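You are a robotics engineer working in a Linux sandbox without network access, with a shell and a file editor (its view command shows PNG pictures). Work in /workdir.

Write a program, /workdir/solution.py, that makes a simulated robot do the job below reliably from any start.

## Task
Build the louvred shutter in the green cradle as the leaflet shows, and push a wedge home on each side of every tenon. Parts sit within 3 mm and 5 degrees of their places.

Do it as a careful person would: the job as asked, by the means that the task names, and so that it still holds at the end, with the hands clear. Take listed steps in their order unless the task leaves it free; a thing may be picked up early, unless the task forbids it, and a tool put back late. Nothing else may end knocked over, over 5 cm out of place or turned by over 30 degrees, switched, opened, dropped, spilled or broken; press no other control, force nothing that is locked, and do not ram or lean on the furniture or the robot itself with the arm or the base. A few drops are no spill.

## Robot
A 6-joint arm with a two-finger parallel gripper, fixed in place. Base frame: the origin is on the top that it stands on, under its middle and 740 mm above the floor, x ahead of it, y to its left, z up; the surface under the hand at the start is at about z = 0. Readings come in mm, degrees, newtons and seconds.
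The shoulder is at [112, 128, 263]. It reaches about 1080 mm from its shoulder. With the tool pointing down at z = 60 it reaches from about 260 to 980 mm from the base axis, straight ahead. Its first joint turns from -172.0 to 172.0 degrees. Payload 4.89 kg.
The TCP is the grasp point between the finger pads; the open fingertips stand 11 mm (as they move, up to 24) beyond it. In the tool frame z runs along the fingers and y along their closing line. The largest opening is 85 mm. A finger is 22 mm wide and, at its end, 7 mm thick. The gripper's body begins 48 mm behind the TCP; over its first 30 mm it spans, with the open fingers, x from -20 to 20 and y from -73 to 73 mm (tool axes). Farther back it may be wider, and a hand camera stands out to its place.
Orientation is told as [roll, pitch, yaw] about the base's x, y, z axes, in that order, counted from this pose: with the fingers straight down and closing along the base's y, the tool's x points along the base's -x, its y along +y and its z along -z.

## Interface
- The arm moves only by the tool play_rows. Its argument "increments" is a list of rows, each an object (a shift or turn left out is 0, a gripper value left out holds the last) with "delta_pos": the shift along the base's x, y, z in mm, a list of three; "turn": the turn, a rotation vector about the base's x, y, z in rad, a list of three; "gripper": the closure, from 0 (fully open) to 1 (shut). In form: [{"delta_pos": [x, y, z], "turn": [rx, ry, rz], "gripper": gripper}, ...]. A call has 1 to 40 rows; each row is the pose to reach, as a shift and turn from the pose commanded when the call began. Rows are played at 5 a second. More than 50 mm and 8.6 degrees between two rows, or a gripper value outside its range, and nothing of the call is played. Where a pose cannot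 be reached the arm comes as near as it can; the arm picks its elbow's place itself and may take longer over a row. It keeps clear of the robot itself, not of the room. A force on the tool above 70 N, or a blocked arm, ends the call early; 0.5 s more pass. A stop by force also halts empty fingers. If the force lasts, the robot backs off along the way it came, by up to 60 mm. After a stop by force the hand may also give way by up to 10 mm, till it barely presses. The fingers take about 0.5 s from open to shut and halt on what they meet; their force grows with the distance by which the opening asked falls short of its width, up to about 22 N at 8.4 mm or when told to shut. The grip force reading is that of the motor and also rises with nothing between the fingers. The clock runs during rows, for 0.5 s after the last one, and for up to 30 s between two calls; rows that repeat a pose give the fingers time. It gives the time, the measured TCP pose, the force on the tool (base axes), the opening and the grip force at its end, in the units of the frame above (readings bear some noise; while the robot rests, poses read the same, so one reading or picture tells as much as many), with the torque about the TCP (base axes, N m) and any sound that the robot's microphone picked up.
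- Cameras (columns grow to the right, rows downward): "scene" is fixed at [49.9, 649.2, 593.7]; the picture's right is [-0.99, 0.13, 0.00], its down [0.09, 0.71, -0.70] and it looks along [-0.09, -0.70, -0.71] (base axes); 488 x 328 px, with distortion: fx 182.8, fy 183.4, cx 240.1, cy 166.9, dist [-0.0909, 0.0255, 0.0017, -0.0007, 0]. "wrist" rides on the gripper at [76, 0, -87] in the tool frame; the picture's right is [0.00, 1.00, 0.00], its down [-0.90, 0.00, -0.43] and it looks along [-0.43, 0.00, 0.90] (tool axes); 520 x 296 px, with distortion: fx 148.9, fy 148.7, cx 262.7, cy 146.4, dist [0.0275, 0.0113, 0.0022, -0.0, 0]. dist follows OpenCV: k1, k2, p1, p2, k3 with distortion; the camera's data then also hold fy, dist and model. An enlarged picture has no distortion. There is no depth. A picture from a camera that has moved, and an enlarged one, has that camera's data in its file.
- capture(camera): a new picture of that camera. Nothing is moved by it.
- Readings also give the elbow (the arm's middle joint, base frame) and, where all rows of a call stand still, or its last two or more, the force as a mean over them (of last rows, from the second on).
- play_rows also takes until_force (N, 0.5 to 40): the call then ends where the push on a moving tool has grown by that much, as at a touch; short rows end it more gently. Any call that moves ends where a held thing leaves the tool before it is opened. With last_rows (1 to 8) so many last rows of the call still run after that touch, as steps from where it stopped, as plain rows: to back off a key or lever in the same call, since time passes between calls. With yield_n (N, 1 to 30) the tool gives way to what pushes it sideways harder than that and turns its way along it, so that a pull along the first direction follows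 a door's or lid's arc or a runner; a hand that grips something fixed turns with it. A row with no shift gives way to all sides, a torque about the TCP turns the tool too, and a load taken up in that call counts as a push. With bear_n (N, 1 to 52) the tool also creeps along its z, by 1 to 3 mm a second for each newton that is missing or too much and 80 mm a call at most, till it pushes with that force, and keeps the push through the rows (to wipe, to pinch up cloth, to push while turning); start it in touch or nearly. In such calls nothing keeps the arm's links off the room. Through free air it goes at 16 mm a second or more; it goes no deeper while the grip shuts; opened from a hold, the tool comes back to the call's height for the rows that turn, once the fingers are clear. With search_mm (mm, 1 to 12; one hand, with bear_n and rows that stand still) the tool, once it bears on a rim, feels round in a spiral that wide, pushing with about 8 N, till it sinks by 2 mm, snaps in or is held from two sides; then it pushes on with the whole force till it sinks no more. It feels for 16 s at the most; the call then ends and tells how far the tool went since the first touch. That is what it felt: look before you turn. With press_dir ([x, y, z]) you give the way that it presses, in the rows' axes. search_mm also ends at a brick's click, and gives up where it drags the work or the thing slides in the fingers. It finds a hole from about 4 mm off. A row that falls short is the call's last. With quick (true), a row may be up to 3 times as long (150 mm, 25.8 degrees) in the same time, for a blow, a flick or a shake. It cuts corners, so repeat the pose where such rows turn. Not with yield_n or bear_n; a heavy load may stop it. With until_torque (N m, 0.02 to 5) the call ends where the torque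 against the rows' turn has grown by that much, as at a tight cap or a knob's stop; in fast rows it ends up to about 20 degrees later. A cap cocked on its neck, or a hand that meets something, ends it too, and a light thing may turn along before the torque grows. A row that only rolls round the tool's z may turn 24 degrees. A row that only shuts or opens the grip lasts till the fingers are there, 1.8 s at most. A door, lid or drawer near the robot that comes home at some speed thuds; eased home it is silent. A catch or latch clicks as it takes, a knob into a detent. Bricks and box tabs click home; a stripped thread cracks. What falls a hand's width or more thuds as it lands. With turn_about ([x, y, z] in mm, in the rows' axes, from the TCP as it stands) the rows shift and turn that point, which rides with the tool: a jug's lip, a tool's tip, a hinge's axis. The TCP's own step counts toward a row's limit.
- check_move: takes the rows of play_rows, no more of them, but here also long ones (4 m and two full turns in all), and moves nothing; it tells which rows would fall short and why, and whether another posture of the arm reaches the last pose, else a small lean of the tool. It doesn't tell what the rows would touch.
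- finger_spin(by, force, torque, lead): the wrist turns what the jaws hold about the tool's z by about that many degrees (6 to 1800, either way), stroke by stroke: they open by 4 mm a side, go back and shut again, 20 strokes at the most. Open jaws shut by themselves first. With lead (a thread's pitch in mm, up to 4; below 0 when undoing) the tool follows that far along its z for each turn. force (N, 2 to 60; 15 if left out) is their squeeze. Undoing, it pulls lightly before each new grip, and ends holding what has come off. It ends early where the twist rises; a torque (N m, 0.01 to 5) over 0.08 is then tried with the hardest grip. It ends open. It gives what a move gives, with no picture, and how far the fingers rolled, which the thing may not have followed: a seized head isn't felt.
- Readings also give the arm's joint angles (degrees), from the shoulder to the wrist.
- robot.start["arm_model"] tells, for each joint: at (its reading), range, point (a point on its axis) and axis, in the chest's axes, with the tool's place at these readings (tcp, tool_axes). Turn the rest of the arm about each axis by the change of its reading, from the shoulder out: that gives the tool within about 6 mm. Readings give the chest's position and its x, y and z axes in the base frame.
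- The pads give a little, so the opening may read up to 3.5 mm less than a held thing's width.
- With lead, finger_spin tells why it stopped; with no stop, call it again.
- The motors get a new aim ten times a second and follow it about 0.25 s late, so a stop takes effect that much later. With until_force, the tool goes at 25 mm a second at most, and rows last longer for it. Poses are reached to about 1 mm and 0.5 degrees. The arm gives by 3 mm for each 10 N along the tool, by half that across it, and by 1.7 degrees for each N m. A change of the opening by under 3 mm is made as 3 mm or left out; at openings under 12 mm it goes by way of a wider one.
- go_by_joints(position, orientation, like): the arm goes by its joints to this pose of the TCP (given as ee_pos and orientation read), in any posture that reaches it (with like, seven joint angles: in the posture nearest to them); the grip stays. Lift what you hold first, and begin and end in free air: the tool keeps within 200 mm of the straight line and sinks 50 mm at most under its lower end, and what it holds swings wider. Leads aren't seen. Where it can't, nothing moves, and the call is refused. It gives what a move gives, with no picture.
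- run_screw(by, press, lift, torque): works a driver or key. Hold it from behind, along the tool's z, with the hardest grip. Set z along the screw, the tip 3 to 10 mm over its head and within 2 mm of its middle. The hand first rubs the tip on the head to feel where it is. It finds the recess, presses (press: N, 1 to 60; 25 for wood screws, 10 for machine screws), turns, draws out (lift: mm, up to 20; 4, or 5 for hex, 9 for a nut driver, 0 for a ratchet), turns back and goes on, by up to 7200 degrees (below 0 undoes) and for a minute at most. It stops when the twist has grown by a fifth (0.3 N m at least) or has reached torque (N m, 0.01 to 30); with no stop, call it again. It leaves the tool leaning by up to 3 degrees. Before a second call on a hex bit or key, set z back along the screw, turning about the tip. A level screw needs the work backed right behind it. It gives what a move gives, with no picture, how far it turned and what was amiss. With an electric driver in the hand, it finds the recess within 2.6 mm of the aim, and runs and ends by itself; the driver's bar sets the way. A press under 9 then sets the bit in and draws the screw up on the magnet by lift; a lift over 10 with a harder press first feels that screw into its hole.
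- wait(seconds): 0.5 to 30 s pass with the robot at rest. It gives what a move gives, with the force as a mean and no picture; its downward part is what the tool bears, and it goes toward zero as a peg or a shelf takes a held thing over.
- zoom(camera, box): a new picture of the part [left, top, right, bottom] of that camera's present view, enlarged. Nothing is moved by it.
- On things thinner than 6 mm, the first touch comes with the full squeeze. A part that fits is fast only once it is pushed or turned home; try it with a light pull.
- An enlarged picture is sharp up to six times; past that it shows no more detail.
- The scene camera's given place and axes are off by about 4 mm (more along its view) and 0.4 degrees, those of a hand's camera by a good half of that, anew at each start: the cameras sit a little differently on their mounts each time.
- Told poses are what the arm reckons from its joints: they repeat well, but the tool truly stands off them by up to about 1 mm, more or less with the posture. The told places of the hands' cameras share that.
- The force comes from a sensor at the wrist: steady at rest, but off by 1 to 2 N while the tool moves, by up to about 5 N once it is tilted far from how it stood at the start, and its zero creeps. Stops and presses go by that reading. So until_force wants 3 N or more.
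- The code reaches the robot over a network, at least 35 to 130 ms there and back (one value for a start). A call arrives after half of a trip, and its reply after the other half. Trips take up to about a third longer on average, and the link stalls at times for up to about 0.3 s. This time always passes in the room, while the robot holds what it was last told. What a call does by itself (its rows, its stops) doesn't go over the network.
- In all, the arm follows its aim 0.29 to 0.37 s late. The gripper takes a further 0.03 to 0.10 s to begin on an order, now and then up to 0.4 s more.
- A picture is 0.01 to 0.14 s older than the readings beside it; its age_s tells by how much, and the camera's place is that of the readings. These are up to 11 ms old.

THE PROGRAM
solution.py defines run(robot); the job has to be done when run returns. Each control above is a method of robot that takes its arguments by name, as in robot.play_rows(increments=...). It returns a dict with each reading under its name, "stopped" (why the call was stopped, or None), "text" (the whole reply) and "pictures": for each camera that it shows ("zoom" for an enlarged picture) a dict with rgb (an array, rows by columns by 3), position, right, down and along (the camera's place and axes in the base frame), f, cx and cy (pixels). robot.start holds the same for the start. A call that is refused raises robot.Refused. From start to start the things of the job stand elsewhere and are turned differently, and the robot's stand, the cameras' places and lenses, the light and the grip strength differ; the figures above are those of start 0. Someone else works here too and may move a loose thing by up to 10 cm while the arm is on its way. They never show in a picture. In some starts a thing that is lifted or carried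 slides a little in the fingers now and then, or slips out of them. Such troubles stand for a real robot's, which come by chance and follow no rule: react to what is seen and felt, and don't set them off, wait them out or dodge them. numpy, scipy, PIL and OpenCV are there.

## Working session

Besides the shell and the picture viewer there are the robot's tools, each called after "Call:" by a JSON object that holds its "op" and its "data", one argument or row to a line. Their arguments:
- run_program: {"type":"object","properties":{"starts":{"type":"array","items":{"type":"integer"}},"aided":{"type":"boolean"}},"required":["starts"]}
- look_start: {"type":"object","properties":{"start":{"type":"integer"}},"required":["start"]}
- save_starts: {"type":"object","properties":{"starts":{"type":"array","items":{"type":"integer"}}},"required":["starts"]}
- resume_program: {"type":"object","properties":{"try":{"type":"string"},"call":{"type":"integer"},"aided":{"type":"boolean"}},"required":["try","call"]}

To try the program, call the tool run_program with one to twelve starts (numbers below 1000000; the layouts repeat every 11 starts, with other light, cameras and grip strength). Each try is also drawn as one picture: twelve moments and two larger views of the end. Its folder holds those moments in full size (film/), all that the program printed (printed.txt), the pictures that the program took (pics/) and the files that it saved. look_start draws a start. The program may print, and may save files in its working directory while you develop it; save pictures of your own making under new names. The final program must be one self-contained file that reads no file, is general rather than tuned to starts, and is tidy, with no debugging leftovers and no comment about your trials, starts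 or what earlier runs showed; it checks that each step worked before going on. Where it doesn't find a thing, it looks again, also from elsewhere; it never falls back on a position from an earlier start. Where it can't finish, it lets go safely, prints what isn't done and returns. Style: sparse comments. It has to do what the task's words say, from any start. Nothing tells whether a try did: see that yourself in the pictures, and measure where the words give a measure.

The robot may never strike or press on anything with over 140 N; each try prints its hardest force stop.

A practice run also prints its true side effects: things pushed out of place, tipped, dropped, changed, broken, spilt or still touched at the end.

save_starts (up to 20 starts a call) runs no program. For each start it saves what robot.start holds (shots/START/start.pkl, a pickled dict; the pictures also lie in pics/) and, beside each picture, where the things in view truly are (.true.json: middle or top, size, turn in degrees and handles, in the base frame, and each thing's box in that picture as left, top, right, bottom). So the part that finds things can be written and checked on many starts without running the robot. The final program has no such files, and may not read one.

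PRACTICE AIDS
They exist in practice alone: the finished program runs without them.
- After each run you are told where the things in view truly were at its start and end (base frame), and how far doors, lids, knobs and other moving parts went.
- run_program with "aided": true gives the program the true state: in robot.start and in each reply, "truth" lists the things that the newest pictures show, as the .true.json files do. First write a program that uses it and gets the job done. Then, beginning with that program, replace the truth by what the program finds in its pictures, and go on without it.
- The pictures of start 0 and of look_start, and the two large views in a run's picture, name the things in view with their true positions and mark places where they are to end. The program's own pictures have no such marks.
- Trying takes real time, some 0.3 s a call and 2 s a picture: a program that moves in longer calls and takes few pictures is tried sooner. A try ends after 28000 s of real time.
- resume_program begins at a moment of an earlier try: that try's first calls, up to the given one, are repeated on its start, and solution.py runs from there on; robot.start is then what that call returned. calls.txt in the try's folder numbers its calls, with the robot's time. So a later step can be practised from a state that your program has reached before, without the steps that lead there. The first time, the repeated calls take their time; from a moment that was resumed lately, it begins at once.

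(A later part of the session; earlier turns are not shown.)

```bash
cd /workdir/dev; cat g_job.py; cat y_dev.py z_log.py
```

```text
# ---------------------------------------------------------------- the job


STEPS = ([(LOWER, 0)] + [(SLAT, x) for x in SLOTS] + [(RAIL, x) for x in MORTISES] + [(UPPER, 0)]
         + [(WEDGE, x + side) for x in MORTISES for side in both(13.6)])


class Builder(Fitter):
    def __init__(self, arm):
        super().__init__(arm)
        self.done, self.driven = {}, set()

    def spots(self, part):
        """Free level places on the table and the boards, the handiest first."""
        bulk, found = self.bulk(part) + STAND, []
        for x, y in itertools.product(range(-560, 561, 40), range(-240, 121, 40)):
            p = apply(self.site, (x, y, 0))
            room = Boxes([p + 101 * Z], [self.cradle.T[:3, :3]], [(50, 50, 100)]).gap(bulk, 2) > 0
            reach = norm((p - SHOULDER)[:2])
            if room and 330 < reach < 760:
                found.append((abs(reach - 540) + norm(p - part.place) / 4, p))
        return [p for _, p in sorted(found, key=lambda spot: spot[0])][:10]

    def rests(self, part, upright):
        """Seats in which a part can wait to be taken anew."""
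        if upright and part.shape in (SLAT, WEDGE):
            places, height = (SLAT_PLACES, 55.5) if part.shape is SLAT else (WEDGE_PLACES, 20)
            seats = [Seat([board], level(x, y, BOARD + height), 14 if part.shape is SLAT else 11, 8 * (part.shape is SLAT))
                     for board in self.loose(SLAT_BOARD) for x, y in places]
            return [way for seat in seats for way in seat.both_ways()
                    if all(norm(t.place - seat.T[:3, 3]) > 25 for t in self.loose(part.shape))]
        R = np.eye(3) if upright else part.T[:3, :3]
        seats = [Seat([], self.at_rest(part.shape, pose(p, rot(Z, yaw) @ R)))
                 for p in self.spots(part) for yaw in range(0, 360, 30)]
        bulk = self.bulk(part)
        return [seat for seat in seats if part.shape.solid.at(shifted(seat.T, 2 * Z)).gap(bulk, 2) > 1]

    def plan(self, part, seat, relays=2):
        """The first move that brings the part towards the seat: (cost, hold, seat), or None."""
        holds = self.holds_of(part)
        move = self.choose(part, seat.both_ways(), holds)
        if move or not holds:
            return move and (move[0] - 2 * holds[0][0], *move[1:])
        for further in range(relays):
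            rests = self.rests(part, upright=not further)
            for _ in range(8):
                move = self.choose(part, rests, holds)
                if not move:
                    break
                was, part.T = part.T, move[2].T
                onward = self.plan(part, seat, further)
                part.T = was
                if onward:
                    return move
                rests.remove(move[2])
        return None

    def next_move(self, shape, seat):
        """The handiest part and what to do with it: (part, hold, seat), or None."""
        for relays in (0, 2):
            moves = [(move, part) for part in self.loose(shape) for move in [self.plan(part, seat, relays)] if move]
            if moves:
                (_, hold, target), part = min(moves, key=lambda move: move[0][0])
                return part, hold, target
        return None

    def next_drag(self, shape, seat):
        """A drag after which one of the parts can be taken: (part, the tool's first pose, the shift)."""
        for part in self.loose(shape):
            was = part.T
            for _, first, shift in self.drags(part) if abs(was[2, 2]) < 0.7 else []:
                part.T = shifted(was, 0.85 * shift)
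                onward = self.plan(part, seat)
                part.T = was
                if onward:
                    return part, first, shift
        raise Trouble(f"no {NAMES[shape]} can be reached")

    def place(self, seat):
        self.insert(seat) if seat.base else self.set_down(seat)
        self.release()

    def put_away(self):
        """Sets the held part down somewhere safe."""
        part = self.held
        self.check_hold()
        part.T = self.arm.T @ self.grip
        for rests in (self.rests(part, upright=True), self.rests(part, upright=False)):
            move = self.choose(part, rests, [(0, part.T, self.grasp, 0)])
            if move:
                try:
                    return self.place(move[2])
                except Lost:
                    raise
                except Trouble:
                    self.check_hold()
        self.touch(self.arm.T[2, 3])
        part.T = self.arm.T @ self.grip
        self.release()
        raise Lost(part, "had to be let go")

    def retrieve(self, part):
        """Forgets a part and searches for it, keeping above the stretch where it may be."""
        arm, reach = self.arm, 110 + part.shape.size
        self.things.remove(part)
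        arm.play([arm.aim] * 3, min(FULL_OPENING, arm.width + 10) if not arm.opening else None)
        self.unseen = Boxes.spans((-reach, reach, -reach, reach, 0, BOARD + 2 * min(part.shape.size, 67)))
        self.unseen = self.unseen.at(level(*part.place[:2], 0))
        try:
            self.seek(part.shape, part.place)
        finally:
            self.unseen = Boxes()

    def confirm(self, part):
        """Makes sure by sight that a part stays in its seat."""
        points, others = part.solid.grown(4).corners(), self.bulk(part)
        twists = resting(part.T, 1, 0.5 + 40 / part.shape.size, 3 * (part.shape is WEDGE), 40 / part.shape.size)
        for again in (False, True):
            picture = self.close_up(part, 0.9) if again else self.arm.picture(points)
            fit = Fit(part.shape, part.T, [picture], twists, others)
            say('after', fm(inv(part.T) @ fit.T), round(fit.support, 2), fit.count)
            if fit.support > (0.3 if again else 0.45):
                return
        raise Lost(part, "did not stay in its place")

    def advance(self, shape, seat):
        """Moves one part nearer to the seat; gives the part once it is in there."""
        if not self.loose(shape):
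            self.seek(shape, self.cradle.place)
        for part in self.loose(shape):
            if not part.sure:
                self.inspect(part)
        move = self.next_move(shape, seat)
        if not move:
            part, first, shift = self.next_drag(shape, seat)
            say('== drag', part.place.round(), shift.round(), round(angle(first[:3, 2], -Z)), 'call', len(LOG._log))
            return self.drag(part, first, shift)
        part, hold, target = move
        say('== grasp', part.name, part.place.round(), round(hold[0], 1), hold[2].lean, hold[2].skew, hold[2].width, hold[2].pads[:3, 3].round(), 'to', target.T[:3, 3].round(), 'call', len(LOG._log))
        self.pick(part, hold)
        self.place(target)
        there = target.base is seat.base
        if target.base:
            part.T = shifted((seat if there else target).T, -(7 if there else 3) * Z * (shape is WEDGE))
            self.confirm(part)
        return part if there else None

    def fill(self, shape, seat):
        """Puts a part into the seat, getting over what goes wrong on the way."""
        troubles = []
        for _ in range(14):
            try:
                if self.held:
                    self.put_away()
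                part = self.advance(shape, seat)
                if part:
                    part.seat = seat
                    return part
            except Trouble as trouble:
                say('!!', repr(trouble), 'call', len(LOG._log), self.arm.stopped)
                troubles.append(trouble)
                if len(troubles) > 6:
                    raise
                if isinstance(trouble, Lost):
                    self.retrieve(trouble.part)
        raise Trouble(f"the {NAMES[shape]} could not be brought to its place")

    def seat(self, step):
        shape, x = STEPS[step]
        if shape is LOWER:
            return Seat([self.cradle], level(0, 0, PLATE + 15), 18, 12)
        marks = [self.done[0], self.cradle]
        if shape is SLAT:
            return Seat(marks, level(x, 0, 56.5, 45), 14, 8, self.cradle.T[:3, :3] @ vec(14, -14, 0))
        if shape is RAIL:
            return Seat(marks, level(x, 0, 68.5), 13, 12, (0, 0, 80))
        if shape is UPPER:
            return Seat(marks, level(0, 0, 120), 30, 25)
        return Seat([self.done[STEPS.index((UPPER, 0))]], level(x, 0, 21), 11)

    def settle(self, stile):
        """Measures where a stile has come to lie; True if it is all the way down."""
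        picture = self.look(stile.solid.corners(), 200, but=[stile])
        fit = Fit(stile.shape, stile.T, [picture], resting(stile.T, 1, 0.3), self.bulk(stile))
        say('stile', fm(inv(self.cradle.T) @ fit.T), round(fit.support, 2))
        if fit.support > 0.45:
            stile.T = fit.T
        if stile.shape is LOWER:
            return fit.support > 0.45
        heights = [self.press(apply(stile.T, (x, 0, 15)), 25, unless_below=1.5) for x in both(75)]
        return all(height is not None and height < 2.5 for height in heights)

    def take_back(self, step):
        part = self.done.pop(step)
        part.seat = None
        return part

    def drive(self, step):
        """Pushes a wedge home and feels that it stands no higher than a tight wedge does."""
        height = self.press(apply(self.done[step].seat.T, (0, 0, 10)), 50)
        if height is None:
            self.retrieve(self.take_back(step))
        elif height > 3.5:
            self.take_back(step)
        else:
            self.driven.add(step)

    def assemble(self):
        for _ in range(len(STEPS) + KIT[WEDGE] + 10):
            save_state(self)
            free = [step for step in range(len(STEPS)) if step not in self.done]
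            slack = [step for step, part in self.done.items() if part.shape is WEDGE and step not in self.driven]
            if free:
                self.done[free[0]] = part = self.fill(STEPS[free[0]][0], self.seat(free[0]))
                if part.shape in (LOWER, UPPER) and not self.settle(part):
                    say('!! not settled')
                    self.take_back(free[0])
            elif slack:
                self.drive(slack[0])
            else:
                break

    def build(self):
        self.find_site()
        self.survey()
        self.assemble()

    def withdraw(self):
        """Lets go of what is held and lifts the hand clear."""
        try:
            if self.held:
                self.put_away()
        except Trouble:
            pass
        for rise in (90, 50):
            goal = shifted(self.arm.aim, rise * Z)
            if self.route(goal, self.arm.width) is not None:
                self.travel(goal)
                break

    def undone(self):
        left = [NAMES[shape] for step, (shape, _) in enumerate(STEPS) if step not in self.done]
        notes = [f"{left.count(name)} x {name} not fitted" for name in dict.fromkeys(left)]
        return notes + [f"{KIT[WEDGE] - len(self.driven)} x wedge not pushed home"] * (len(self.driven) < KIT[WEDGE])


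def run(robot):
    builder = Builder(Arm(robot))
    try:
        builder.build()
    except (Trouble, robot.Refused) as trouble:
        print("Stopped:", trouble)
    try:
        builder.withdraw()
    except (Trouble, robot.Refused) as trouble:
        print("The hand could not withdraw:", trouble)
    print("Not done: " + "; ".join(builder.undone()) if builder.undone() else "The shutter is built and wedged.")
np.set_printoptions(precision=2,suppress=True,linewidth=200)
import pickle,os
OUT=open('notes.txt','w')
def say(*a): print(*a,file=OUT,flush=True)
def fm(T): return f"{T[:3,3].round(1)}{np.degrees(log_rot(T[:3,:3])).round(1)}".replace('  ',' ').replace('  ',' ')
def _st(s,tag,h=None):
    a=s.arm; say('   ',tag,'' if h is None else f'h={h:.1f}','t',round(a.time),'aim-p',(a.aim[:3,3]-a.T[:3,3]).round(1),'F',a.force,'w',a.width,str(a.stopped or '')[:40],a.sound)
Pilot.st=_st
def save_state(p):
    a=p.arm; names={id(v):k for k,v in globals().items() if isinstance(v,Shape) and k.isupper()}; steps={id(t):k for k,t in p.done.items()}
    pickle.dump(dict(site=p.site,driven=p.driven,cast=p.cast,mount=a.mount,bias=a.bias,lens=a.lens,aim=a.aim,opening=a.opening,things=[(t.name,names[id(t.shape)],t.T,t.sure,steps.get(id(t))) for t in p.things]),open(f'state_{len(LOG._log)-1+globals().get("CALL0",0)}.pkl','wb'))
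    say('-- state',len(LOG._log)-1+globals().get("CALL0",0),'done',len(p.done))
def load_state(robot,path):
    global CALL0
    CALL0=int(path.split('_')[-1][:-4]); st=pickle.load(open(path,'rb')); a=Arm.__new__(Arm); a.robot=robot; a.mount,a.bias,a.lens,a.aim,a.opening=(st[k] for k in ('mount','bias','lens','aim','opening')); a.wait(0.5)
    p=Builder(a); p.things=[Thing(globals()[s],T) for n,s,T,_,_ in st['things']]; p.cast=st['cast']; p.cradle=p.things[0]; p.site=st['site']; p.room=ROOM.at(p.site); p.driven=st['driven']
    for t,x in zip(p.things,st['things']): t.sure=x[3]
    for k,t in sorted((x[4],t) for t,x in zip(p.things,st['things']) if x[4] is not None): t.seat=p.seat(k); p.done[k]=t
    return p


# ---- dev only
import pickle as _pickle, time as _time
class _Logged:
    def __init__(s,robot):
        s._r=robot; s.start=robot.start; s.Refused=robot.Refused; s._log=[('start',{},robot.start)]; s._n=0
    def __getattr__(s,name):
        def call(**kw):
            try: r=getattr(s._r,name)(**kw)
            except s.Refused as e:
                s._log.append((name,kw,str(e))); raise
            c=dict(r); c['pictures']={k:{a:b for a,b in v.items() if a!='rgb'} for k,v in r.get('pictures',{}).items()}
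            s._log.append((name,kw,c)); return r
        return call
_read=Arm.read
def _rd(s,r):
    _read(s,r); s.time=r.get('time_s'); t=r.get('text',''); i=t.lower().find('sound'); s.sound=t[i:i+60] if i>=0 else ''
Arm.read=_rd
_run=run
def run(robot):
    global LOG
    LOG=r=_Logged(robot)
    try: _run(r)
    finally: _pickle.dump(r._log,open('log.pkl','wb'))
```

```bash
cd /workdir/dev; cat b_arm.py c_kit.py c_parts.py
```

```text
# ---------------------------------------------------------------- pictures and motion


class Trouble(Exception):
    """A step did not work; it may be tried again."""


def tool_turn(yaw, pitch=0.0, roll=0.0):
    return rot(Z, yaw) @ rot(Y, pitch) @ rot(X, roll) @ DOWN


class Picture:
    """An undistorted picture. Its camera rides on the mount, so it gains from later calibration."""

    def __init__(self, data, arm=None):
        self.f, self.centre = data["f"], vec(data["cx"], data["cy"])
        self.rgb = np.ascontiguousarray(data["rgb"])
        self.size = vec(self.rgb.shape[1], self.rgb.shape[0])
        if "dist" in data:
            seen = np.array([[self.f, 0, data["cx"]], [0, data["fy"], data["cy"]], [0, 0, 1]])
            ideal = np.array([[self.f, 0, data["cx"]], [0, self.f, data["cy"]], [0, 0, 1]])
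            self.rgb = cv2.undistort(self.rgb, seen, np.array(data["dist"], float), None, ideal)
        u, _, v = np.linalg.svd(np.array([data["right"], data["down"], data["along"]]).T)
        self.told = pose(data["position"], u @ v)
        self.arm = arm
        self.tool = self.told @ inv(LENS) if arm else None
        self.hand = hand_boxes(arm.width).at(self.tool) if arm else Boxes()
        self.body = arm_frames(arm.q)[1][:2] + STAND + TRUNK if arm else Boxes()
        self.cache = {}

    @property
    def camera(self):
        return self.told @ self.arm.mount if self.arm else self.told

    @property
    def eye(self):
        return self.camera[:3, 3]

    def project(self, points):
        """Pixels and depths of points."""
        local = apply(inv(self.camera), points)
        depth = np.maximum(local[..., 2], 1.0)
        return self.centre + self.f * local[..., :2] / depth[..., None], local[..., 2]

    def rays(self, pixels):
        flat = (np.asarray(pixels, float) - self.centre) / self.f
        return np.concatenate([flat, np.ones_like(flat[..., :1])], -1) @ self.camera[:3, :3].T

    def on_plane(self, pixels, z):
        rays = self.rays(pixels)
        return self.eye + rays * ((z - self.eye[2]) / np.minimum(rays[..., 2:], -1e-3))

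    def holds(self, points, border=2):
        pixels, depth = self.project(points)
        return (depth > 20) & (pixels >= border).all(-1) & (pixels <= self.size - 1 - border).all(-1)


class Arm:
    """The robot's controls in terms of poses, with the last readings."""

    def __init__(self, robot):
        self.robot = robot
        self.mount, self.bias = np.eye(4), np.eye(4)
        self.lens = robot.start["pictures"]["wrist"]
        self.read(robot.start)
        # Poses are counted as the wrist camera's place tells them.
        tool = Picture(self.lens, self).tool
        self.bias = pose(tool[:3, 3] - self.T[:3, 3], tool[:3, :3] @ self.T[:3, :3].T)
        self.read(robot.start)
        self.aim, self.opening = self.T.copy(), FULL_OPENING

    def read(self, reply):
        roll, pitch, yaw = reply["orientation"]
        self.T = pose(self.bias[:3, 3] + reply["ee_pos"], self.bias[:3, :3] @ tool_turn(yaw, pitch, roll))
        self.q = np.array(reply["joint angles"], float)[[0, 1, 3, 4, 5, 6]]
        self.force = np.array(reply["contact_force"], float)
        self.torque = np.array(reply["ft_torque"], float)
        self.width = max(0.0, float(reply["gripper_width"]))
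        self.squeeze = float(reply["grip_force"])
        self.stopped = reply["stopped"]
        self.short = "out of reach" in reply["text"]

    def rows(self, path):
        closure = float(np.clip(1 - self.opening / FULL_OPENING, 0, 1))
        return [{"delta_pos": (T[:3, 3] - self.aim[:3, 3]).tolist(),
                 "turn": log_rot(T[:3, :3] @ self.aim[:3, :3].T).tolist(), "gripper": closure} for T in path]

    def play(self, path, opening=None, **options):
        """Plays poses as rows; False if the move ended early."""
        if opening is not None:
            self.opening = opening
        dense = []
        for T in path:
            dense += between(dense[-1] if dense else self.aim, T, 49.0, 8.5)
        while dense:
            count = min(len(dense), 40)
            count = next((k for k in range(1, count) if apart(self.aim, dense[k])[1] > 170), count)
            chunk, dense = dense[:count], dense[count:]
            self.read(self.robot.play_rows(increments=self.rows(chunk), **options))
            if self.stopped or self.short:
                self.aim = self.T.copy()
                return False
            self.aim = chunk[-1]
        return True

    def wait(self, seconds=0.5):
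        self.read(self.robot.wait(seconds=seconds))

    def pixels(self, points):
        """Where the points show in the wrist camera's whole view."""
        lens = self.lens
        local = apply(inv(self.T @ LENS @ self.mount), np.reshape(points, (-1, 3)))
        flat = np.clip(local[:, :2] / np.maximum(local[:, 2:], 20), -2, 2)
        r2 = (flat ** 2).sum(1, keepdims=True)
        return vec(lens["cx"], lens["cy"]) + lens["f"] * flat * (1 + lens["dist"][0] * r2 + lens["dist"][1] * r2 ** 2)

    def picture(self, points, border=1.1):
        """An enlarged wrist picture that holds the points."""
        pixels, size = self.pixels(points), vec(*self.lens["rgb"].shape[1::-1])
        half = size / 2 * np.clip((border * np.ptp(pixels, axis=0) / size).max(), 1 / 6, 0.9)
        middle = np.clip((pixels.min(0) + pixels.max(0)) / 2, half, size - half)
        box = [int(round(v)) for v in (*(middle - half), *(middle + half))]
        return Picture(self.robot.zoom(camera="wrist", box=box)["pictures"]["zoom"], self)

    def mosaic(self, points, zoom):
        """Pictures, enlarged about that much, that hold the points between them."""
        pixels, size = self.pixels(points), vec(*self.lens["rgb"].shape[1::-1])
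        seen = ((pixels > 0) & (pixels < size)).all(1)
        points, pixels = points[seen], pixels[seen] - pixels[seen].min(0, initial=np.inf)
        span = pixels.max(0, initial=0) + 1
        tiles = pixels // (span / np.ceil(span * zoom / size)) @ (1, 100)
        return [self.picture(points[tiles == k], 1.15) for k in np.unique(tiles) if (tiles == k).mean() > 0.02]
# ---------------------------------------------------------------- the kit


class Shape:
    """A thing's bulk (boxes), the edges by which it is recognised, and the ways to hold it."""

    def __init__(self, *spans):
        self.solid = Boxes.spans(*spans)
        self.edges = np.zeros((0, 5, 3))
        self.turns, self.grasps, self.hulls = [np.eye(4)], [], []
        self.foot = vec(0, 0, self.solid.corners()[..., 2].min(initial=0))
        self.rests, self.size = [pose(-self.foot)], np.abs(self.solid.corners()).max(initial=0)

    def add(self, T, a, b, one, two, dark=(0, 0, 0)):
        """An edge from a to b between two faces (their normals); dark points into a hole."""
        edge = np.vstack([apply(T, [a, b]), np.array([one, two, dark], float) @ T[:3, :3].T])
        self.edges = np.concatenate([self.edges, edge[None]])

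    def loft(self, *rings):
        """A body through rectangles (z, half x, half y), from the lowest up."""
        loops = [ring(hx, hy, z) for z, hx, hy in rings]
        self.hulls.append(np.vstack(loops))
        T, faces = np.eye(4), [[-Z] * 4]
        for low, high in zip(loops, loops[1:]):
            faces.append([unit(cross(low[k] - low[k - 1], high[k] - low[k])) for k in range(4)])
            if low[0, 2] != high[0, 2]:
                for k in range(4):
                    self.add(T, low[k - 1], high[k - 1], faces[-1][k - 1], faces[-1][k])
        faces.append([Z] * 4)
        for loop, below, above in zip(loops, faces, faces[1:]):
            for k in range(4):
                self.add(T, loop[k - 1], loop[k], below[k], above[k])
        return self

    def holes(self, places, hx, hy, dark=True):
        for T in places:
            loop = ring(hx, hy, 0)
            for k in range(4):
                self.add(T, loop[k - 1], loop[k], Z, Z, -unit(loop[k - 1] + loop[k]) * dark)
        return self

    def include(self, other, T):
        self.solid += other.solid.at(T)
        edges = other.edges @ T[:3, :3].T
        edges[:, :2] += T[:3, 3]
        self.edges = np.concatenate([self.edges, edges])
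        return self

    def plate(self, outline, z):
        """The upper edges of an upright body with this outline (anticlockwise)."""
        loop = [vec(x, y, z) for x, y in outline]
        for k in range(len(loop)):
            self.add(np.eye(4), loop[k - 1], loop[k], Z, unit(cross(loop[k] - loop[k - 1], Z)))
        return self


def ring(hx, hy, z):
    return np.array([(hx, hy, z), (-hx, hy, z), (-hx, -hy, z), (hx, -hy, z)], float)


def outline(x0, x1, y0, y1):
    return [(x1, y1), (x0, y1), (x0, y0), (x1, y0)]


def block(hx, hy, hz):
    return Shape((-hx, hx, -hy, hy, -hz, hz)).loft((-hz, hx, hy), (hz, hx, hy))


def cradle_shape():
    sides = list(itertools.product((-1, 1), repeat=2))
    shape = Shape((-173, 173, -75, 75, 0, PLATE), *[(s * 106, s * 171.5, t * 18, t * 33.3, PLATE, 31.3) for s, t in sides],
                  *[(s * 161.5, s * 171.5, -33, 33, PLATE, 31.3) for s in (-1, 1)])
    shape.plate(outline(-173, 173, -75, 75), PLATE)
    for s, (c, z) in itertools.product((-1, 1), ((0, 29.6), (1.8, 32))):
        half = [(172.5 - c, 34 - c), (105.3 + c, 34 - c), (105.3 + c, 17.6 + c), (160.8 + c, 17.6 + c)]
        shape.plate([(s * x, s * y) for x, y in half + [(x, -y) for x, y in half[::-1]]], z)
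    return shape


def board_shape(racks, holes, hx, hy):
    shape = Shape((-125, 125, -165, 165, 0, BOARD), *[(x0, x1, -y, y, BOARD, RACK) for x0, x1, y in racks])
    for x0, x1, y in racks:
        shape.plate(outline(x0, x1, -y, y), RACK)
    return shape.plate(outline(-125, 125, -165, 165), BOARD).holes([level(x, y, RACK) for x, y in holes], hx, hy)


def leaflet_shape():
    shape = Shape(*[(-211, 211, 25 * k, 195, 0, 44 * k) for k in range(1, 7)])
    slope = pose((0, 0, 2), rot(X, 60.3))
    shape.solid += Boxes.spans((-211, 211, -3, 305, -30, 0.5)).at(slope)
    return shape.holes([slope @ pose((0, 151.5, 0))], 210.5, 151.5, dark=False)


PLATE, BOARD, RACK = 14.0, 8.0, 22.0
MORTISES = (-138.0, 0.0, 138.0)
SLOTS = (-105.0, -81.0, -57.0, -33.0, 33.0, 57.0, 81.0, 105.0)
SLAT_PLACES = [(x, y) for x in (-70.0, -2.0) for y in (-120.0, -40.0, 40.0, 120.0)]
RAIL_PLACES = [(80.0, y) for y in (-110.0, 0.0, 110.0)]
WEDGE_PLACES = [(71.0, y) for y in range(-125, 126, 50)]

CRADLE, LEAFLET = cradle_shape(), leaflet_shape()
SLAT_BOARD = board_shape([(-97, 25, 144.5), (53, 89, 144)], WEDGE_PLACES, 6.2, 3.5)
STILE_BOARD = board_shape([(52, 108, 140)], RAIL_PLACES, 10.2, 6.2)
LOWER = block(160, 17, 15).holes([level(x, 0, 15) for x in MORTISES], 10.15, 6.25)
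LOWER.holes([level(x, 0, 15, 45) for x in SLOTS], 16.15, 3.7)
UPPER = block(160, 17, 15).holes([level(x, 0, 15) for x in MORTISES], 17.65, 6.3)
SLAT = Shape((-16, 16, -3.5, 3.5, -55.5, 55.5))
SLAT.loft((-55.5, 15, 2.5), (-54.5, 16, 3.5), (54.5, 16, 3.5), (55.5, 15, 2.5))
RAIL = Shape((-18, 18, -17, 17, -53.5, 36.5), (-10, 10, -6, 6, -66.5, 66.5))
RAIL.loft((-66.5, 9, 5), (-65.5, 10, 6), (-53.5, 10, 6)).loft((-53.5, 18, 17), (36.5, 18, 17))
RAIL.loft((36.5, 10, 6), (64.7, 10, 6), (66.3, 8.5, 4.5))
WEDGE = Shape((-4, 4, -6, 6, 6, 17), (-3, 3, -6, 6, -6, 6), (-2.3, 2.3, -6, 6, -17, -6))
WEDGE.loft((-17, 2.2, 5.8), (17, 4.65, 5.8))
SLAT.turns = [np.eye(4), pose(R=rot(Y, 180))]
for _side in (1, -1):
    SLAT.rests += [pose(3.5 * Z, rot(X, 90 * _side))]
    RAIL.rests += [pose(17 * Z, rot(X, 90 * _side)), pose(18 * Z, rot(Y, 90 * _side))]
    WEDGE.rests += [pose(5.8 * Z, rot(X, 90 * _side)), pose(3.4 * Z, rot(Y, 85.9 * _side))]
BOARDS = {SLAT_BOARD: (SLAT, [level(x, y, BOARD + 55.5) for x, y in SLAT_PLACES]),
          STILE_BOARD: (RAIL, [level(x, y, RACK + 53.5) for x, y in RAIL_PLACES])}
KIT = {LOWER: 1, UPPER: 1, RAIL: 3, SLAT: 8, WEDGE: 6}
NAMES = {LOWER: "lower stile", UPPER: "upper stile", RAIL: "rail", SLAT: "slat", WEDGE: "wedge"}


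class Grasp:
    """A way to hold a part: the tool's pose in its frame, with the fingers leaning about their closing line.

    A skewed grasp comes in askew, for parts at the end of the arm's reach."""

    def __init__(self, closing, width, tip, lean, cost, skew=0.0, length=Z, up=Z):
        along = rot(closing, lean) @ -up
        self.width, self.skew, self.cost = width, skew, cost + abs(lean) / 2 + 3 * abs(skew)
        self.tool = pose(tip - tip_reach(width) * along, np.array([cross(closing, along), closing, along]).T)
        self.pads = pose(tip - 8 * along, np.array([cross(closing, up), closing, up]).T)
        self.pick = turned(self.tool, rot(length, skew), self.pads[:3, 3])
        self.lean = lean


def pinches(closing, width, points, bite, leans, cost=0.0, skews=(0,), length=Z):
    """Grasps whose fingertips reach by the bite past one of the points."""
    return [Grasp(s * closing, width, point + bite * rot(s * closing, lean) @ -Z, lean, cost + 3 * k, skew, length)
            for k, point in enumerate(points) for lean in leans for s in (1, -1) for skew in skews]


def low_tip(closing, lean, up, down):
    """Where the fingertips' middle is, from the corner of theirs that is farthest down."""
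    edge = cross(closing, rot(closing, lean) @ up)
    return -11 * edge * np.sign(round(edge @ down, 6))


def nips(closing, width, heights, reach):
    """Grasps for a thin part that lies flat: the pads' low corners reach that far past its axis."""
    grasps = []
    for z, s, lean in itertools.product(heights, (1, -1), both(38, 45, 52, 62, 72, 90, 110, 130)):
        down = unit(rot(s * closing, lean) @ -Z * (1, 1, 0))
        tip = z * Z + reach * down + low_tip(s * closing, lean, Z, down)
        grasps.append(Grasp(s * closing, width, tip, lean, 8 + heights[0] - z))
    return grasps


def tenon_grasps(closing, width, shoulder):
    """Grasps by a tenon, with the fingers just clear of its shoulder."""
    out = np.sign(shoulder)
    return [Grasp(s * closing, width, (shoulder + out * (2 + 11 * np.sin(np.radians(abs(slant))))) * Z
                  + 5 * rot(s * closing, slant) @ -Z * out * (1, 1, 0), slant, 70, up=out * Z)
            for s in (1, -1) for slant in both(35, 50, 65, 90)]


def spans(width, rest):
    """Grasps from end to end, to take a lying part out of a narrow place."""
    up, reach = rest[2, :3], rest[2, 3] - 1.3
    length = unit(Z - up * up[2])
    ways = [(0, side) for side in [0] + both(3, 5.5, 8)] + [(lean, 0) for lean in both(20, 35, 50)]
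    return [Grasp(s * length, width, side * cross(length, up) - reach * up + low_tip(s * length, lean, up, -up),
                  lean, 60 + 2 * abs(side), up=up) for s in (1, -1) for lean, side in ways]


def both(*values):
    return [s * v for v in values for s in (1, -1)]


LEANS = [0] + both(12, 25, 38, 45, 52)
SKEWS = [0] + both(6, 12, 17)
LOWER.grasps = UPPER.grasps = pinches(Y, 34, [(x, 0, 3) for x in (0, 14, -14)], 11, LEANS[:5], 0, SKEWS, X)
SLAT.grasps = pinches(X, 32, [(0, y, 44) for y in (0, 4, -4, 7, -7)], 9, LEANS[:7]) + nips(X, 32, (46, 20), 2.2)
for _closing, _width in ((Y, 34), (X, 36)):
    RAIL.grasps += pinches(_closing, _width, [(0, 0, 24)], 10, LEANS, _width - 34)
    RAIL.grasps += pinches(_closing, _width, [(0, 0, -6)], 8, both(65, 78, 90, 102, 115, 130), 0, SKEWS)
for _shoulder in (-53.5, 36.5):
    RAIL.grasps += tenon_grasps(X, 20, _shoulder) + tenon_grasps(Y, 12, _shoulder)
WEDGE.grasps = (pinches(Y, 11.6, [(0, 0, 11)], 4, LEANS) + pinches(X, 8.6, [(0, 0, 11)], 4, LEANS, 25)
                + nips(Y, 11.6, (12, 9), 3.0) + nips(X, 8.6, (12,), 4.5))
for _rest in WEDGE.rests[1:]:
    WEDGE.grasps += spans(34, _rest)
```

```bash
cd /workdir/dev; cat e_plan.py e_scout.py
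```

```text
# ---------------------------------------------------------------- moving clear of things

TABLE = Boxes.spans((-1500, 1500, -1500, 1500, -60, 0))
# Space that is left to the room, in the cradle's frame: the walls, the shelf and its brackets.
ROOM = Boxes.spans((-1200, 1200, 385, 700, 0, 1500), (-1200, 1200, 165, 700, 585, 1200),
                   (-1200, 1200, 355, 700, 450, 585), (-900, -650, -900, 700, 0, 1500), (650, 900, -900, 700, 0, 1500))
MARGIN = 22.0


class Thing:
    def __init__(self, shape, T, sure=True):
        self.name, self.shape, self.T = NAMES.get(shape), shape, T
        self.sure, self.seat = sure, None

    @property
    def solid(self):
        return self.shape.solid.at(self.T)

    @property
    def place(self):
        return self.T[:3, 3]


class Pilot:
    """Knows what stands where and finds free ways for the arm."""

    def __init__(self, arm):
        self.arm = arm
        self.things, self.room, self.unseen = [], Boxes(), Boxes()
        self.held, self.grip = None, None

    def bulk(self, *but):
        return Boxes.join(t.solid for t in self.things if t not in but and t is not self.held)

    def obstacles(self, *but):
        return self.bulk(*but) + self.room + self.unseen + TABLE

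    def load(self):
        return self.held.shape.solid.at(self.grip) if self.held else Boxes()

    @staticmethod
    def slack(q, hand, obstacles):
        """How far the arm and the hand (boxes in the tool's frame) keep off the obstacles."""
        if q is None:
            return -np.inf
        T, links = arm_frames(q)
        hand = hand.at(T)
        if not self_clear(q, links, hand):
            return -np.inf
        return min(hand.gap(obstacles, MARGIN), links[1:].gap(obstacles, MARGIN + 8) - 8)

    def route(self, goal, width):
        """Joint angles along a free way to the goal, or None."""
        hand, obstacles = hand_boxes(width) + self.load(), self.obstacles()
        start, ends = self.arm.aim, [joints_for(self.arm.aim), joints_for(goal)]
        if ends[0] is None:
            ends[0] = self.arm.q
        gaps = [self.slack(q, hand, obstacles) for q in ends]
        if gaps[1] < 1:
            return None

        def free(a, b, margin):
            steps = int(np.abs((b - a) * (1, 1, 1, 0.5, 0.5, 0.25)).max() / 1.5) + 1
            for k in sorted(range(1, steps + 1), key=lambda k: -(k & -k)):
                q = a + (b - a) * k / steps
                p = arm_frames(q)[0][:3, 3]
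                near = [norm(p - T[:3, 3]) for T in (start, goal)]
                need = min(margin, *(min(gap - 1, margin / 2) + 0.12 * max(0, d - 25) for gap, d in zip(gaps, near)))
                if self.slack(q, hand, obstacles) < (need if np.isfinite(need) or near[0] < 60 else 1):
                    return False
            return True

        def raised(T, height):
            inward = unit((SHOULDER - T[:3, 3]) * (1, 1, 0))
            for pull in (0, 0.3, 0.7, -0.4, -1):
                q = joints_for(shifted(T, max(0, height - T[2, 3]) * (Z + pull * inward)))
                if self.slack(q, hand, obstacles) > -np.inf:
                    return q

        def ways():
            # The empty hand crosses above whatever may have been moved.
            high = not self.held and norm((goal - start)[:2, 3]) > 100
            for height in [180, 220] * high + [0, *range(90, 420, 40)]:
                yield [ends[0], raised(start, height), raised(goal, height), ends[1]]
            random, detours = np.random.default_rng(1), []
            lifts = [[raised(T, T[2, 3] + rise) for rise in (0, 50, 120)] + [joints_for(shifted(T, -60 * T[:3, 2]))]
                     for T in (start, goal)]
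            for _ in range(400):
                a, b = (options[random.integers(4)] for options in lifts)
                if a is not None and b is not None:
                    via = a + (b - a) * random.uniform(0.1, 0.9, 6) + random.normal(size=6) * (12, 12, 12, 12, 8, 15)
                    way = [ends[0], a, np.clip(via, JOINT_LOW + 2, JOINT_HIGH - 2), b, ends[1]]
                    if arm_frames(way[2])[0][2, 3] < 480:
                        detours.append(way)
            yield from sorted(detours, key=lambda way: np.linalg.norm(np.diff(way, axis=0), axis=1).sum())

        for margin in (MARGIN - 1, 9):
            for way in ways():
                if all(q is not None for q in way) and all(free(a, b, margin) for a, b in zip(way, way[1:])):
                    return way
        return None

    def travel(self, goal, opening=None):
        """Goes to the goal through free air, starting and ending softly."""
        arm = self.arm
        width = arm.width if opening is None else opening
        way = self.route(goal, width)
        if way is None:
            raise Trouble("no free way")
        fine = [way[0]] + [a + (b - a) * k / 24 for a, b in zip(way, way[1:]) for k in range(1, 25)]
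        poses = [arm_frames(q)[0] for q in fine]
        rows = np.cumsum([1e-6] + [max(np.array(apart(A, B)) / (46, 8)) + 1e-6 for A, B in zip(poses, poses[1:])])
        count = int(np.ceil(rows[-1] + 1.5))
        pace = np.minimum(1.0, 0.2 + 0.45 * np.minimum(np.arange(count) + 0.5, np.arange(count)[::-1]))
        marks = np.cumsum(pace) / pace.sum() * rows[-1]
        path = [arm_frames([np.interp(m, rows, joint) for joint in np.transpose(fine)])[0] for m in marks[:-1]]
        if not arm.play([arm.aim] * 2 * (width < arm.width - 10) + path + [goal], opening):
            raise Trouble("the way was cut short")

    def viewpoints(self, points, distance, directions, but=(), yaws=range(0, 360, 15)):
        """Tool poses from which the camera sees the points along one of the directions, best first."""
        points = np.reshape(points, (-1, 3))
        middle = (points.min(0) + points.max(0)) / 2
        hand, obstacles, bulk = hand_boxes(self.arm.width) + self.load(), self.obstacles(), self.bulk(*but)
        options = []
        for direction, yaw, pitch, roll in itertools.product(directions, yaws, (0, 12, -14, 26, -28, 40), (0, 16, -16)):
            R = tool_turn(yaw, pitch, roll)
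            axes = R @ LENS[:3, :3]
            local = unit(direction) @ axes
            flat = np.clip(local[:2] / max(local[2], 0.1), (-0.4, -0.55), (0.4, -0.22))
            ray = axes @ unit([*flat, 1])
            T = pose(middle - distance * ray - R @ LENS[:3, 3], R)
            q = joints_for(T)
            if q is not None:
                turn = np.abs(q - self.arm.q).max()
                options.append((angle(ray, direction) + 0.12 * (abs(pitch) + abs(roll)) + 0.08 * turn, T, q))
        options.sort(key=lambda option: option[0])
        ranked = []
        for cost, T, q in options:
            if len(ranked) > 2 and cost > ranked[2][0]:
                break
            if self.slack(q, hand, obstacles) < MARGIN - 4:
                continue
            camera = T @ LENS
            local = apply(inv(camera), points)
            hidden = (bulk + hand.grown(3).at(T) + STAND + arm_frames(q)[1][:2]).hide(camera[:3, 3], points, 3.0)
            hidden |= (np.abs(local[:, :2]) > local[:, 2:] * (1.5, 0.85)).any(1)
            ranked = sorted(ranked + [(cost + 90 * hidden.mean(), T)], key=lambda option: option[0])
        return [T for _, T in ranked[:4]]

    def face(self, points, distance, directions=(-Z,), but=(), **limits):
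        """Goes where the points can be seen."""
        for stretch in (1.0, 1.3, 0.8, 1.7):
            for T in self.viewpoints(points, distance * stretch, directions, but, **limits):
                if self.route(T, self.arm.width) is not None:
                    return self.travel(T)
        raise Trouble("no place to look from")

    def look(self, points, distance, directions=(-Z,), but=(), **limits):
        self.face(points, distance, directions, but, **limits)
        return self.arm.picture(points)


# ---------------------------------------------------------------- finding the kit


class Lost(Trouble):
    """A part is not where it was thought to be."""

    def __init__(self, part, why):
        super().__init__(f"the {part.name} {why}")
        self.part = part


def area(T, hx, hy, heights=(0,), step=30):
    xs, ys = (np.linspace(-h, h, 2 + int(2 * h / step)) for h in (hx, hy))
    return apply(T, list(itertools.product(xs, ys, heights)))


BEHIND = level(0, 183, 0)


class Scout(Pilot):
    """Finds the cradle, the boards and the parts."""

    def __init__(self, arm):
        super().__init__(arm)
        self.cradle, self.site, self.cast = None, None, 0.0

    def loose(self, shape):
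        return [t for t in self.things if t.shape is shape and not t.seat]

    def missing(self, shape):
        return KIT[shape] - sum(t.shape is shape for t in self.things)

    def on_table(self, points, margin=0):
        within = (np.abs(apply(inv(self.site), points)[..., :2] + (0, 15)) < vec(610, 370) + margin).all(-1)
        return within & (np.linalg.norm(points - SHOULDER, axis=-1) < 1080 + margin)

    def boards(self):
        return [t for t in self.things if t.shape in BOARDS]

    def hunt(self, shape, pictures):
        return Hunt(shape, pictures, self.cast, self.bulk(*self.boards()), self.on_table)

    def floor(self, p):
        """The height of the table, board or cradle under a point."""
        boxes = Boxes.join(t.solid for t in self.boards() + [self.cradle])
        under = (np.abs(np.einsum("nij,ni->nj", boxes.a, p - boxes.c)) < boxes.h)[:, :2].all(1)
        return (boxes.c + boxes.h)[under, 2].max(initial=0)

    def at_rest(self, shape, T):
        """The nearest pose in which the shape rests flat on what is under it."""
        rest = max(shape.rests, key=lambda rest: rest[2, :3] @ T[2, :3])
        up = T[:3, :3] @ rest[2, :3]
        return pose((*T[:2, 3], self.floor(T[:3, 3]) + rest[2, 3]), rot(cross(up, Z), angle(up, Z)) @ T[:3, :3])

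    def find_site(self):
        """Finds the cradle, and from three views of it how the wrist camera sits on its mount."""
        arm = self.arm
        pictures = [Picture(arm.robot.start["pictures"]["scene"]), Picture(arm.lens, arm)]
        C = find_cradle(pictures)
        for yaw in (40, -40):
            if C is None:
                arm.play([pose(arm.aim[:3, 3], tool_turn(yaw))])
                pictures += [Picture(arm.robot.capture(camera=name)["pictures"][name], rider)
                             for name, rider in (("scene", None), ("wrist", arm))]
                C = find_cradle(pictures)
        if C is None:
            raise Trouble("the cradle is not in sight")
        self.cradle = Thing(CRADLE, C)
        self.things, self.site, self.room = [self.cradle], C, ROOM.at(C)
        self.unseen = Boxes.spans((-650, 650, -450, 400, 0, 145)).at(C) + LEAFLET.solid.grown((75, 25, 25)).at(C @ BEHIND)
        pictures = [self.look(area(C, 180, 80, [12]), 280, but=self.things, yaws=[heading(C[:3, 0]) + yaw])
                    for yaw in (90, 0, 270)]
        tries = []
        for depth in [0] + both(2, 4.5, 7):
            arm.mount = pose(depth * Z)
            tries.append((Fit(CRADLE, C, pictures, resting(C, 5, 1.5), calibrate=True), arm.mount))
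        fit, arm.mount = max(tries, key=lambda option: option[0].support)
        say('cradle', fm(fit.T), fit.support, fm(arm.mount))
        if fit.support < 0.4:
            raise Trouble("the cradle is not recognised")
        self.cradle.T = fit.T

    def scan(self, x, y, hx, hy, distance, slants, zoom):
        """Pictures of a stretch of the table from each of the slants."""
        points = area(self.site @ level(x, y, 0), hx, hy, (0, 60))
        points, pictures = points[self.on_table(points, 20)], []
        for slant in slants:
            try:
                self.face(points[::7], distance, [self.site[:3, :3] @ vec(*slant, -1)], self.things)
            except Trouble:
                continue
            pictures += self.arm.mosaic(points, zoom)
        return pictures

    def survey(self):
        pictures = self.scan(-380, -20, 240, 300, 420, [(0, 0), (0, 0.6), (-0.6, 0)], 2.2)
        pictures += self.scan(380, -60, 240, 320, 420, [(0, 0), (0, 0.55), (0, -0.55)], 2.6)
        table = area(self.cradle.T @ level(0, -110, 0), 600, 260)[None]
        warmth = [sample(p, tints(p)[0] - tints(p)[2], table)[p.holds(table)] for p in pictures]
        self.cast = float(np.percentile(np.concatenate(warmth), 35))
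        self.find_leaflet(pictures)
        self.find_boards(pictures)
        for shape in KIT:
            self.gather(shape, pictures)
        for shape in (LOWER, UPPER, RAIL, SLAT):
            self.seek(shape, self.cradle.place)
            if self.missing(shape):
                raise Trouble(f"a {NAMES[shape]} is not to be found")
        self.unseen = Boxes()

    def find_leaflet(self, pictures):
        """Finds the leaflet's stand behind the cradle; the room's walls go by it."""
        guesses = [self.cradle.T @ BEHIND @ level(x, y, 0) for x in [0] + both(30, 60, 90) for y in (0, 25, -25)]
        fits = []
        for T in guesses:
            fits.append(Fit(LEAFLET, T, pictures, resting(T, 12, 2)))
            if fits[-1].support > 0.7:
                break
        fit = max(fits, key=lambda fit: fit.support)
        say('leaflet', len(fits), round(fit.support, 2), fm(inv(self.cradle.T) @ fit.T))
        if fit.support < 0.5:
            raise Trouble("the leaflet is not to be found")
        self.things.append(Thing(LEAFLET, fit.T))
        self.site = fit.T @ inv(BEHIND)
        self.room = ROOM.at(self.site)

    def find_boards(self, pictures):
        """Finds the two boards and the parts that stand in their racks."""
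        hunt, kinds = self.hunt(SLAT_BOARD, pictures), list(BOARDS)
        while kinds:
            score, T = hunt.best()
            if score < 0.4:
                raise Trouble("a parts board is not to be found")
            hunt.strike(T)
            fits = []
            for kind, yaw in itertools.product(kinds, (0, 180)):
                stocked, (shape, places) = Shape().include(kind, np.eye(4)), BOARDS[kind]
                for place in places:
                    stocked.include(shape, place)
                fits.append((Fit(stocked, T @ level(0, 0, 0, yaw), pictures, resting(T, 5, 2), self.bulk()), kind))
            fit, kind = max(fits, key=lambda option: option[0].support)
            say('board', round(score, 2), [round(f.support, 2) for f, _ in fits], fm(fit.T))
            kinds.remove(kind)
            self.things.append(Thing(kind, fit.T))
            shape, places = BOARDS[kind]
            poses = fit.T @ np.array(places)
            scores = self.hunt(shape, pictures).scores(poses)
            say('  racked', scores)
            self.things += [Thing(shape, T) for T in poses[scores > 0]]

    def gather(self, shape, pictures):
        """Adds the missing parts of a kind that the pictures show."""
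        if not self.missing(shape):
            return
        hunt = self.hunt(shape, pictures)
        for _ in range(self.missing(shape) + 2):
            score, T = hunt.best()
            say('hunt', NAMES[shape], round(score, 2), T is not None and fm(T))
            if score < 0.22:
                return
            kind, T = self.which_stile(T, pictures) if shape in (LOWER, UPPER) else (shape, T)
            hunt.strike(T)
            if self.missing(kind):
                self.things.append(Thing(kind, T, sure=False))
            if not self.missing(shape):
                return

    def which_stile(self, T, pictures):
        """Tells the stiles apart by their slots. Another part at a stile's end may have drawn the pose along."""
        fits = []
        for x in [0] + both(25, 50, 75, 100):
            guess = T @ level(x, 0, 0)
            fits += [(Fit(kind, guess, pictures, freedom(guess, (10, 3, 3), (3, 2, 2)), self.bulk()), kind)
                     for kind in (LOWER, UPPER)]
            fit, kind = max(fits, key=lambda option: option[0].support + 0.04 * (option[1] is LOWER))
            if fit.support > 0.72:
                break
        say('  stile', len(fits), NAMES[kind], round(fit.support, 2))
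        return kind, fit.T

    def seek(self, shape, near):
        """Searches for the missing parts of a kind, first round a place and then all over the table."""
        first = apply(inv(self.site), near)[:2]
        others = sorted(itertools.product((-400, 0, 400), (-200, 140)), key=lambda middle: norm(middle - first))
        for slants in ([(0, 0), (0.1, 0.6), (0.55, -0.2)], [(-0.55, 0.2), (-0.1, -0.55), (0.4, 0.4)]):
            for x, y in [first] + others:
                if not self.missing(shape):
                    return
                pictures = self.scan(x, y, 220, 200, 340, slants, 2.6 if shape is WEDGE else 1.6)
                if pictures:
                    self.gather(shape, pictures)

    def close_up(self, part, slant):
        """A picture from beside the part (or, with a small slant, from above one of its ends)."""
        length = part.T[:3, 0 if part.shape in (LOWER, UPPER) else 2]
        side = unit(cross(length, Z) if abs(length[2]) < 0.7 else part.T[:3, 1] * (1, 1, 0))
        side = slant * (side if slant > 0.5 else cross(Z, side))
        points = part.solid.grown(10).corners()
        points[..., 2] = np.maximum(points[..., 2], part.solid.corners()[..., 2].min() + 4)
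        return self.look(points, 135 + 0.8 * part.shape.size, [side - Z, -side - Z], [part])

    def inspect(self, part):
        """Looks at a loose part from close by and settles how it lies."""
        try:
            before, pictures = part.T, [self.close_up(part, 0.35), self.close_up(part, 0.9)]
        except Trouble:
            raise Lost(part, "cannot be seen from close by")
        self.recognise(part, pictures)
        if abs(part.T[2, 2]) < 0.7 and abs(before[:3, 2] @ part.T[:3, 2]) < 0.9 or apart(before, part.T)[0] > 12:
            self.recognise(part, pictures + [self.close_up(part, 0.9)])
        part.sure = True

    def recognise(self, part, pictures):
        shape, size, others = part.shape, part.shape.size, self.bulk(part)
        match = Match(shape, pictures, self.cast, self.bulk(part, *self.boards()), part.T)
        score, T = match.best()
        if score < 0.1:
            raise Lost(part, "is not where it was seen")
        turns = [np.eye(3)]
        if shape in (RAIL, WEDGE):
            turns = [rot(X, flip) @ rot(Z, roll) for flip in (0, 180)[:1 + (abs(T[2, 2]) < 0.7)] for roll in (0, 90)]
        shift, turn, fits = 1 + size / 40, 2 + 100 / size, []
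        for R in turns:
            flat = self.at_rest(shape, T @ pose(R=R))
            fits += [Fit(shape, flat, pictures, resting(flat, 1.5 * shift, turn, 0.4), others),
                     Fit(shape, T @ pose(R=R), pictures, resting(T, shift, turn, 2, 1 + 60 / size), others)]
        scores = match.scores(np.array([fit.T for fit in fits]))
        fit = fits[np.argmax([fit.support - 0.06 * (k % 2) for k, fit in enumerate(fits)] + scores)]
        say('inspect', part.name, round(score, 2), [f'{f.support:.2f}+{s:.2f}' for f, s in zip(fits, scores)], fm(fit.T), 'tilt', round(angle(fit.T[:3, 2], Z), 1))
        if fit.support < 0.4:
            raise Lost(part, "is not recognised")
        part.T = fit.T
```

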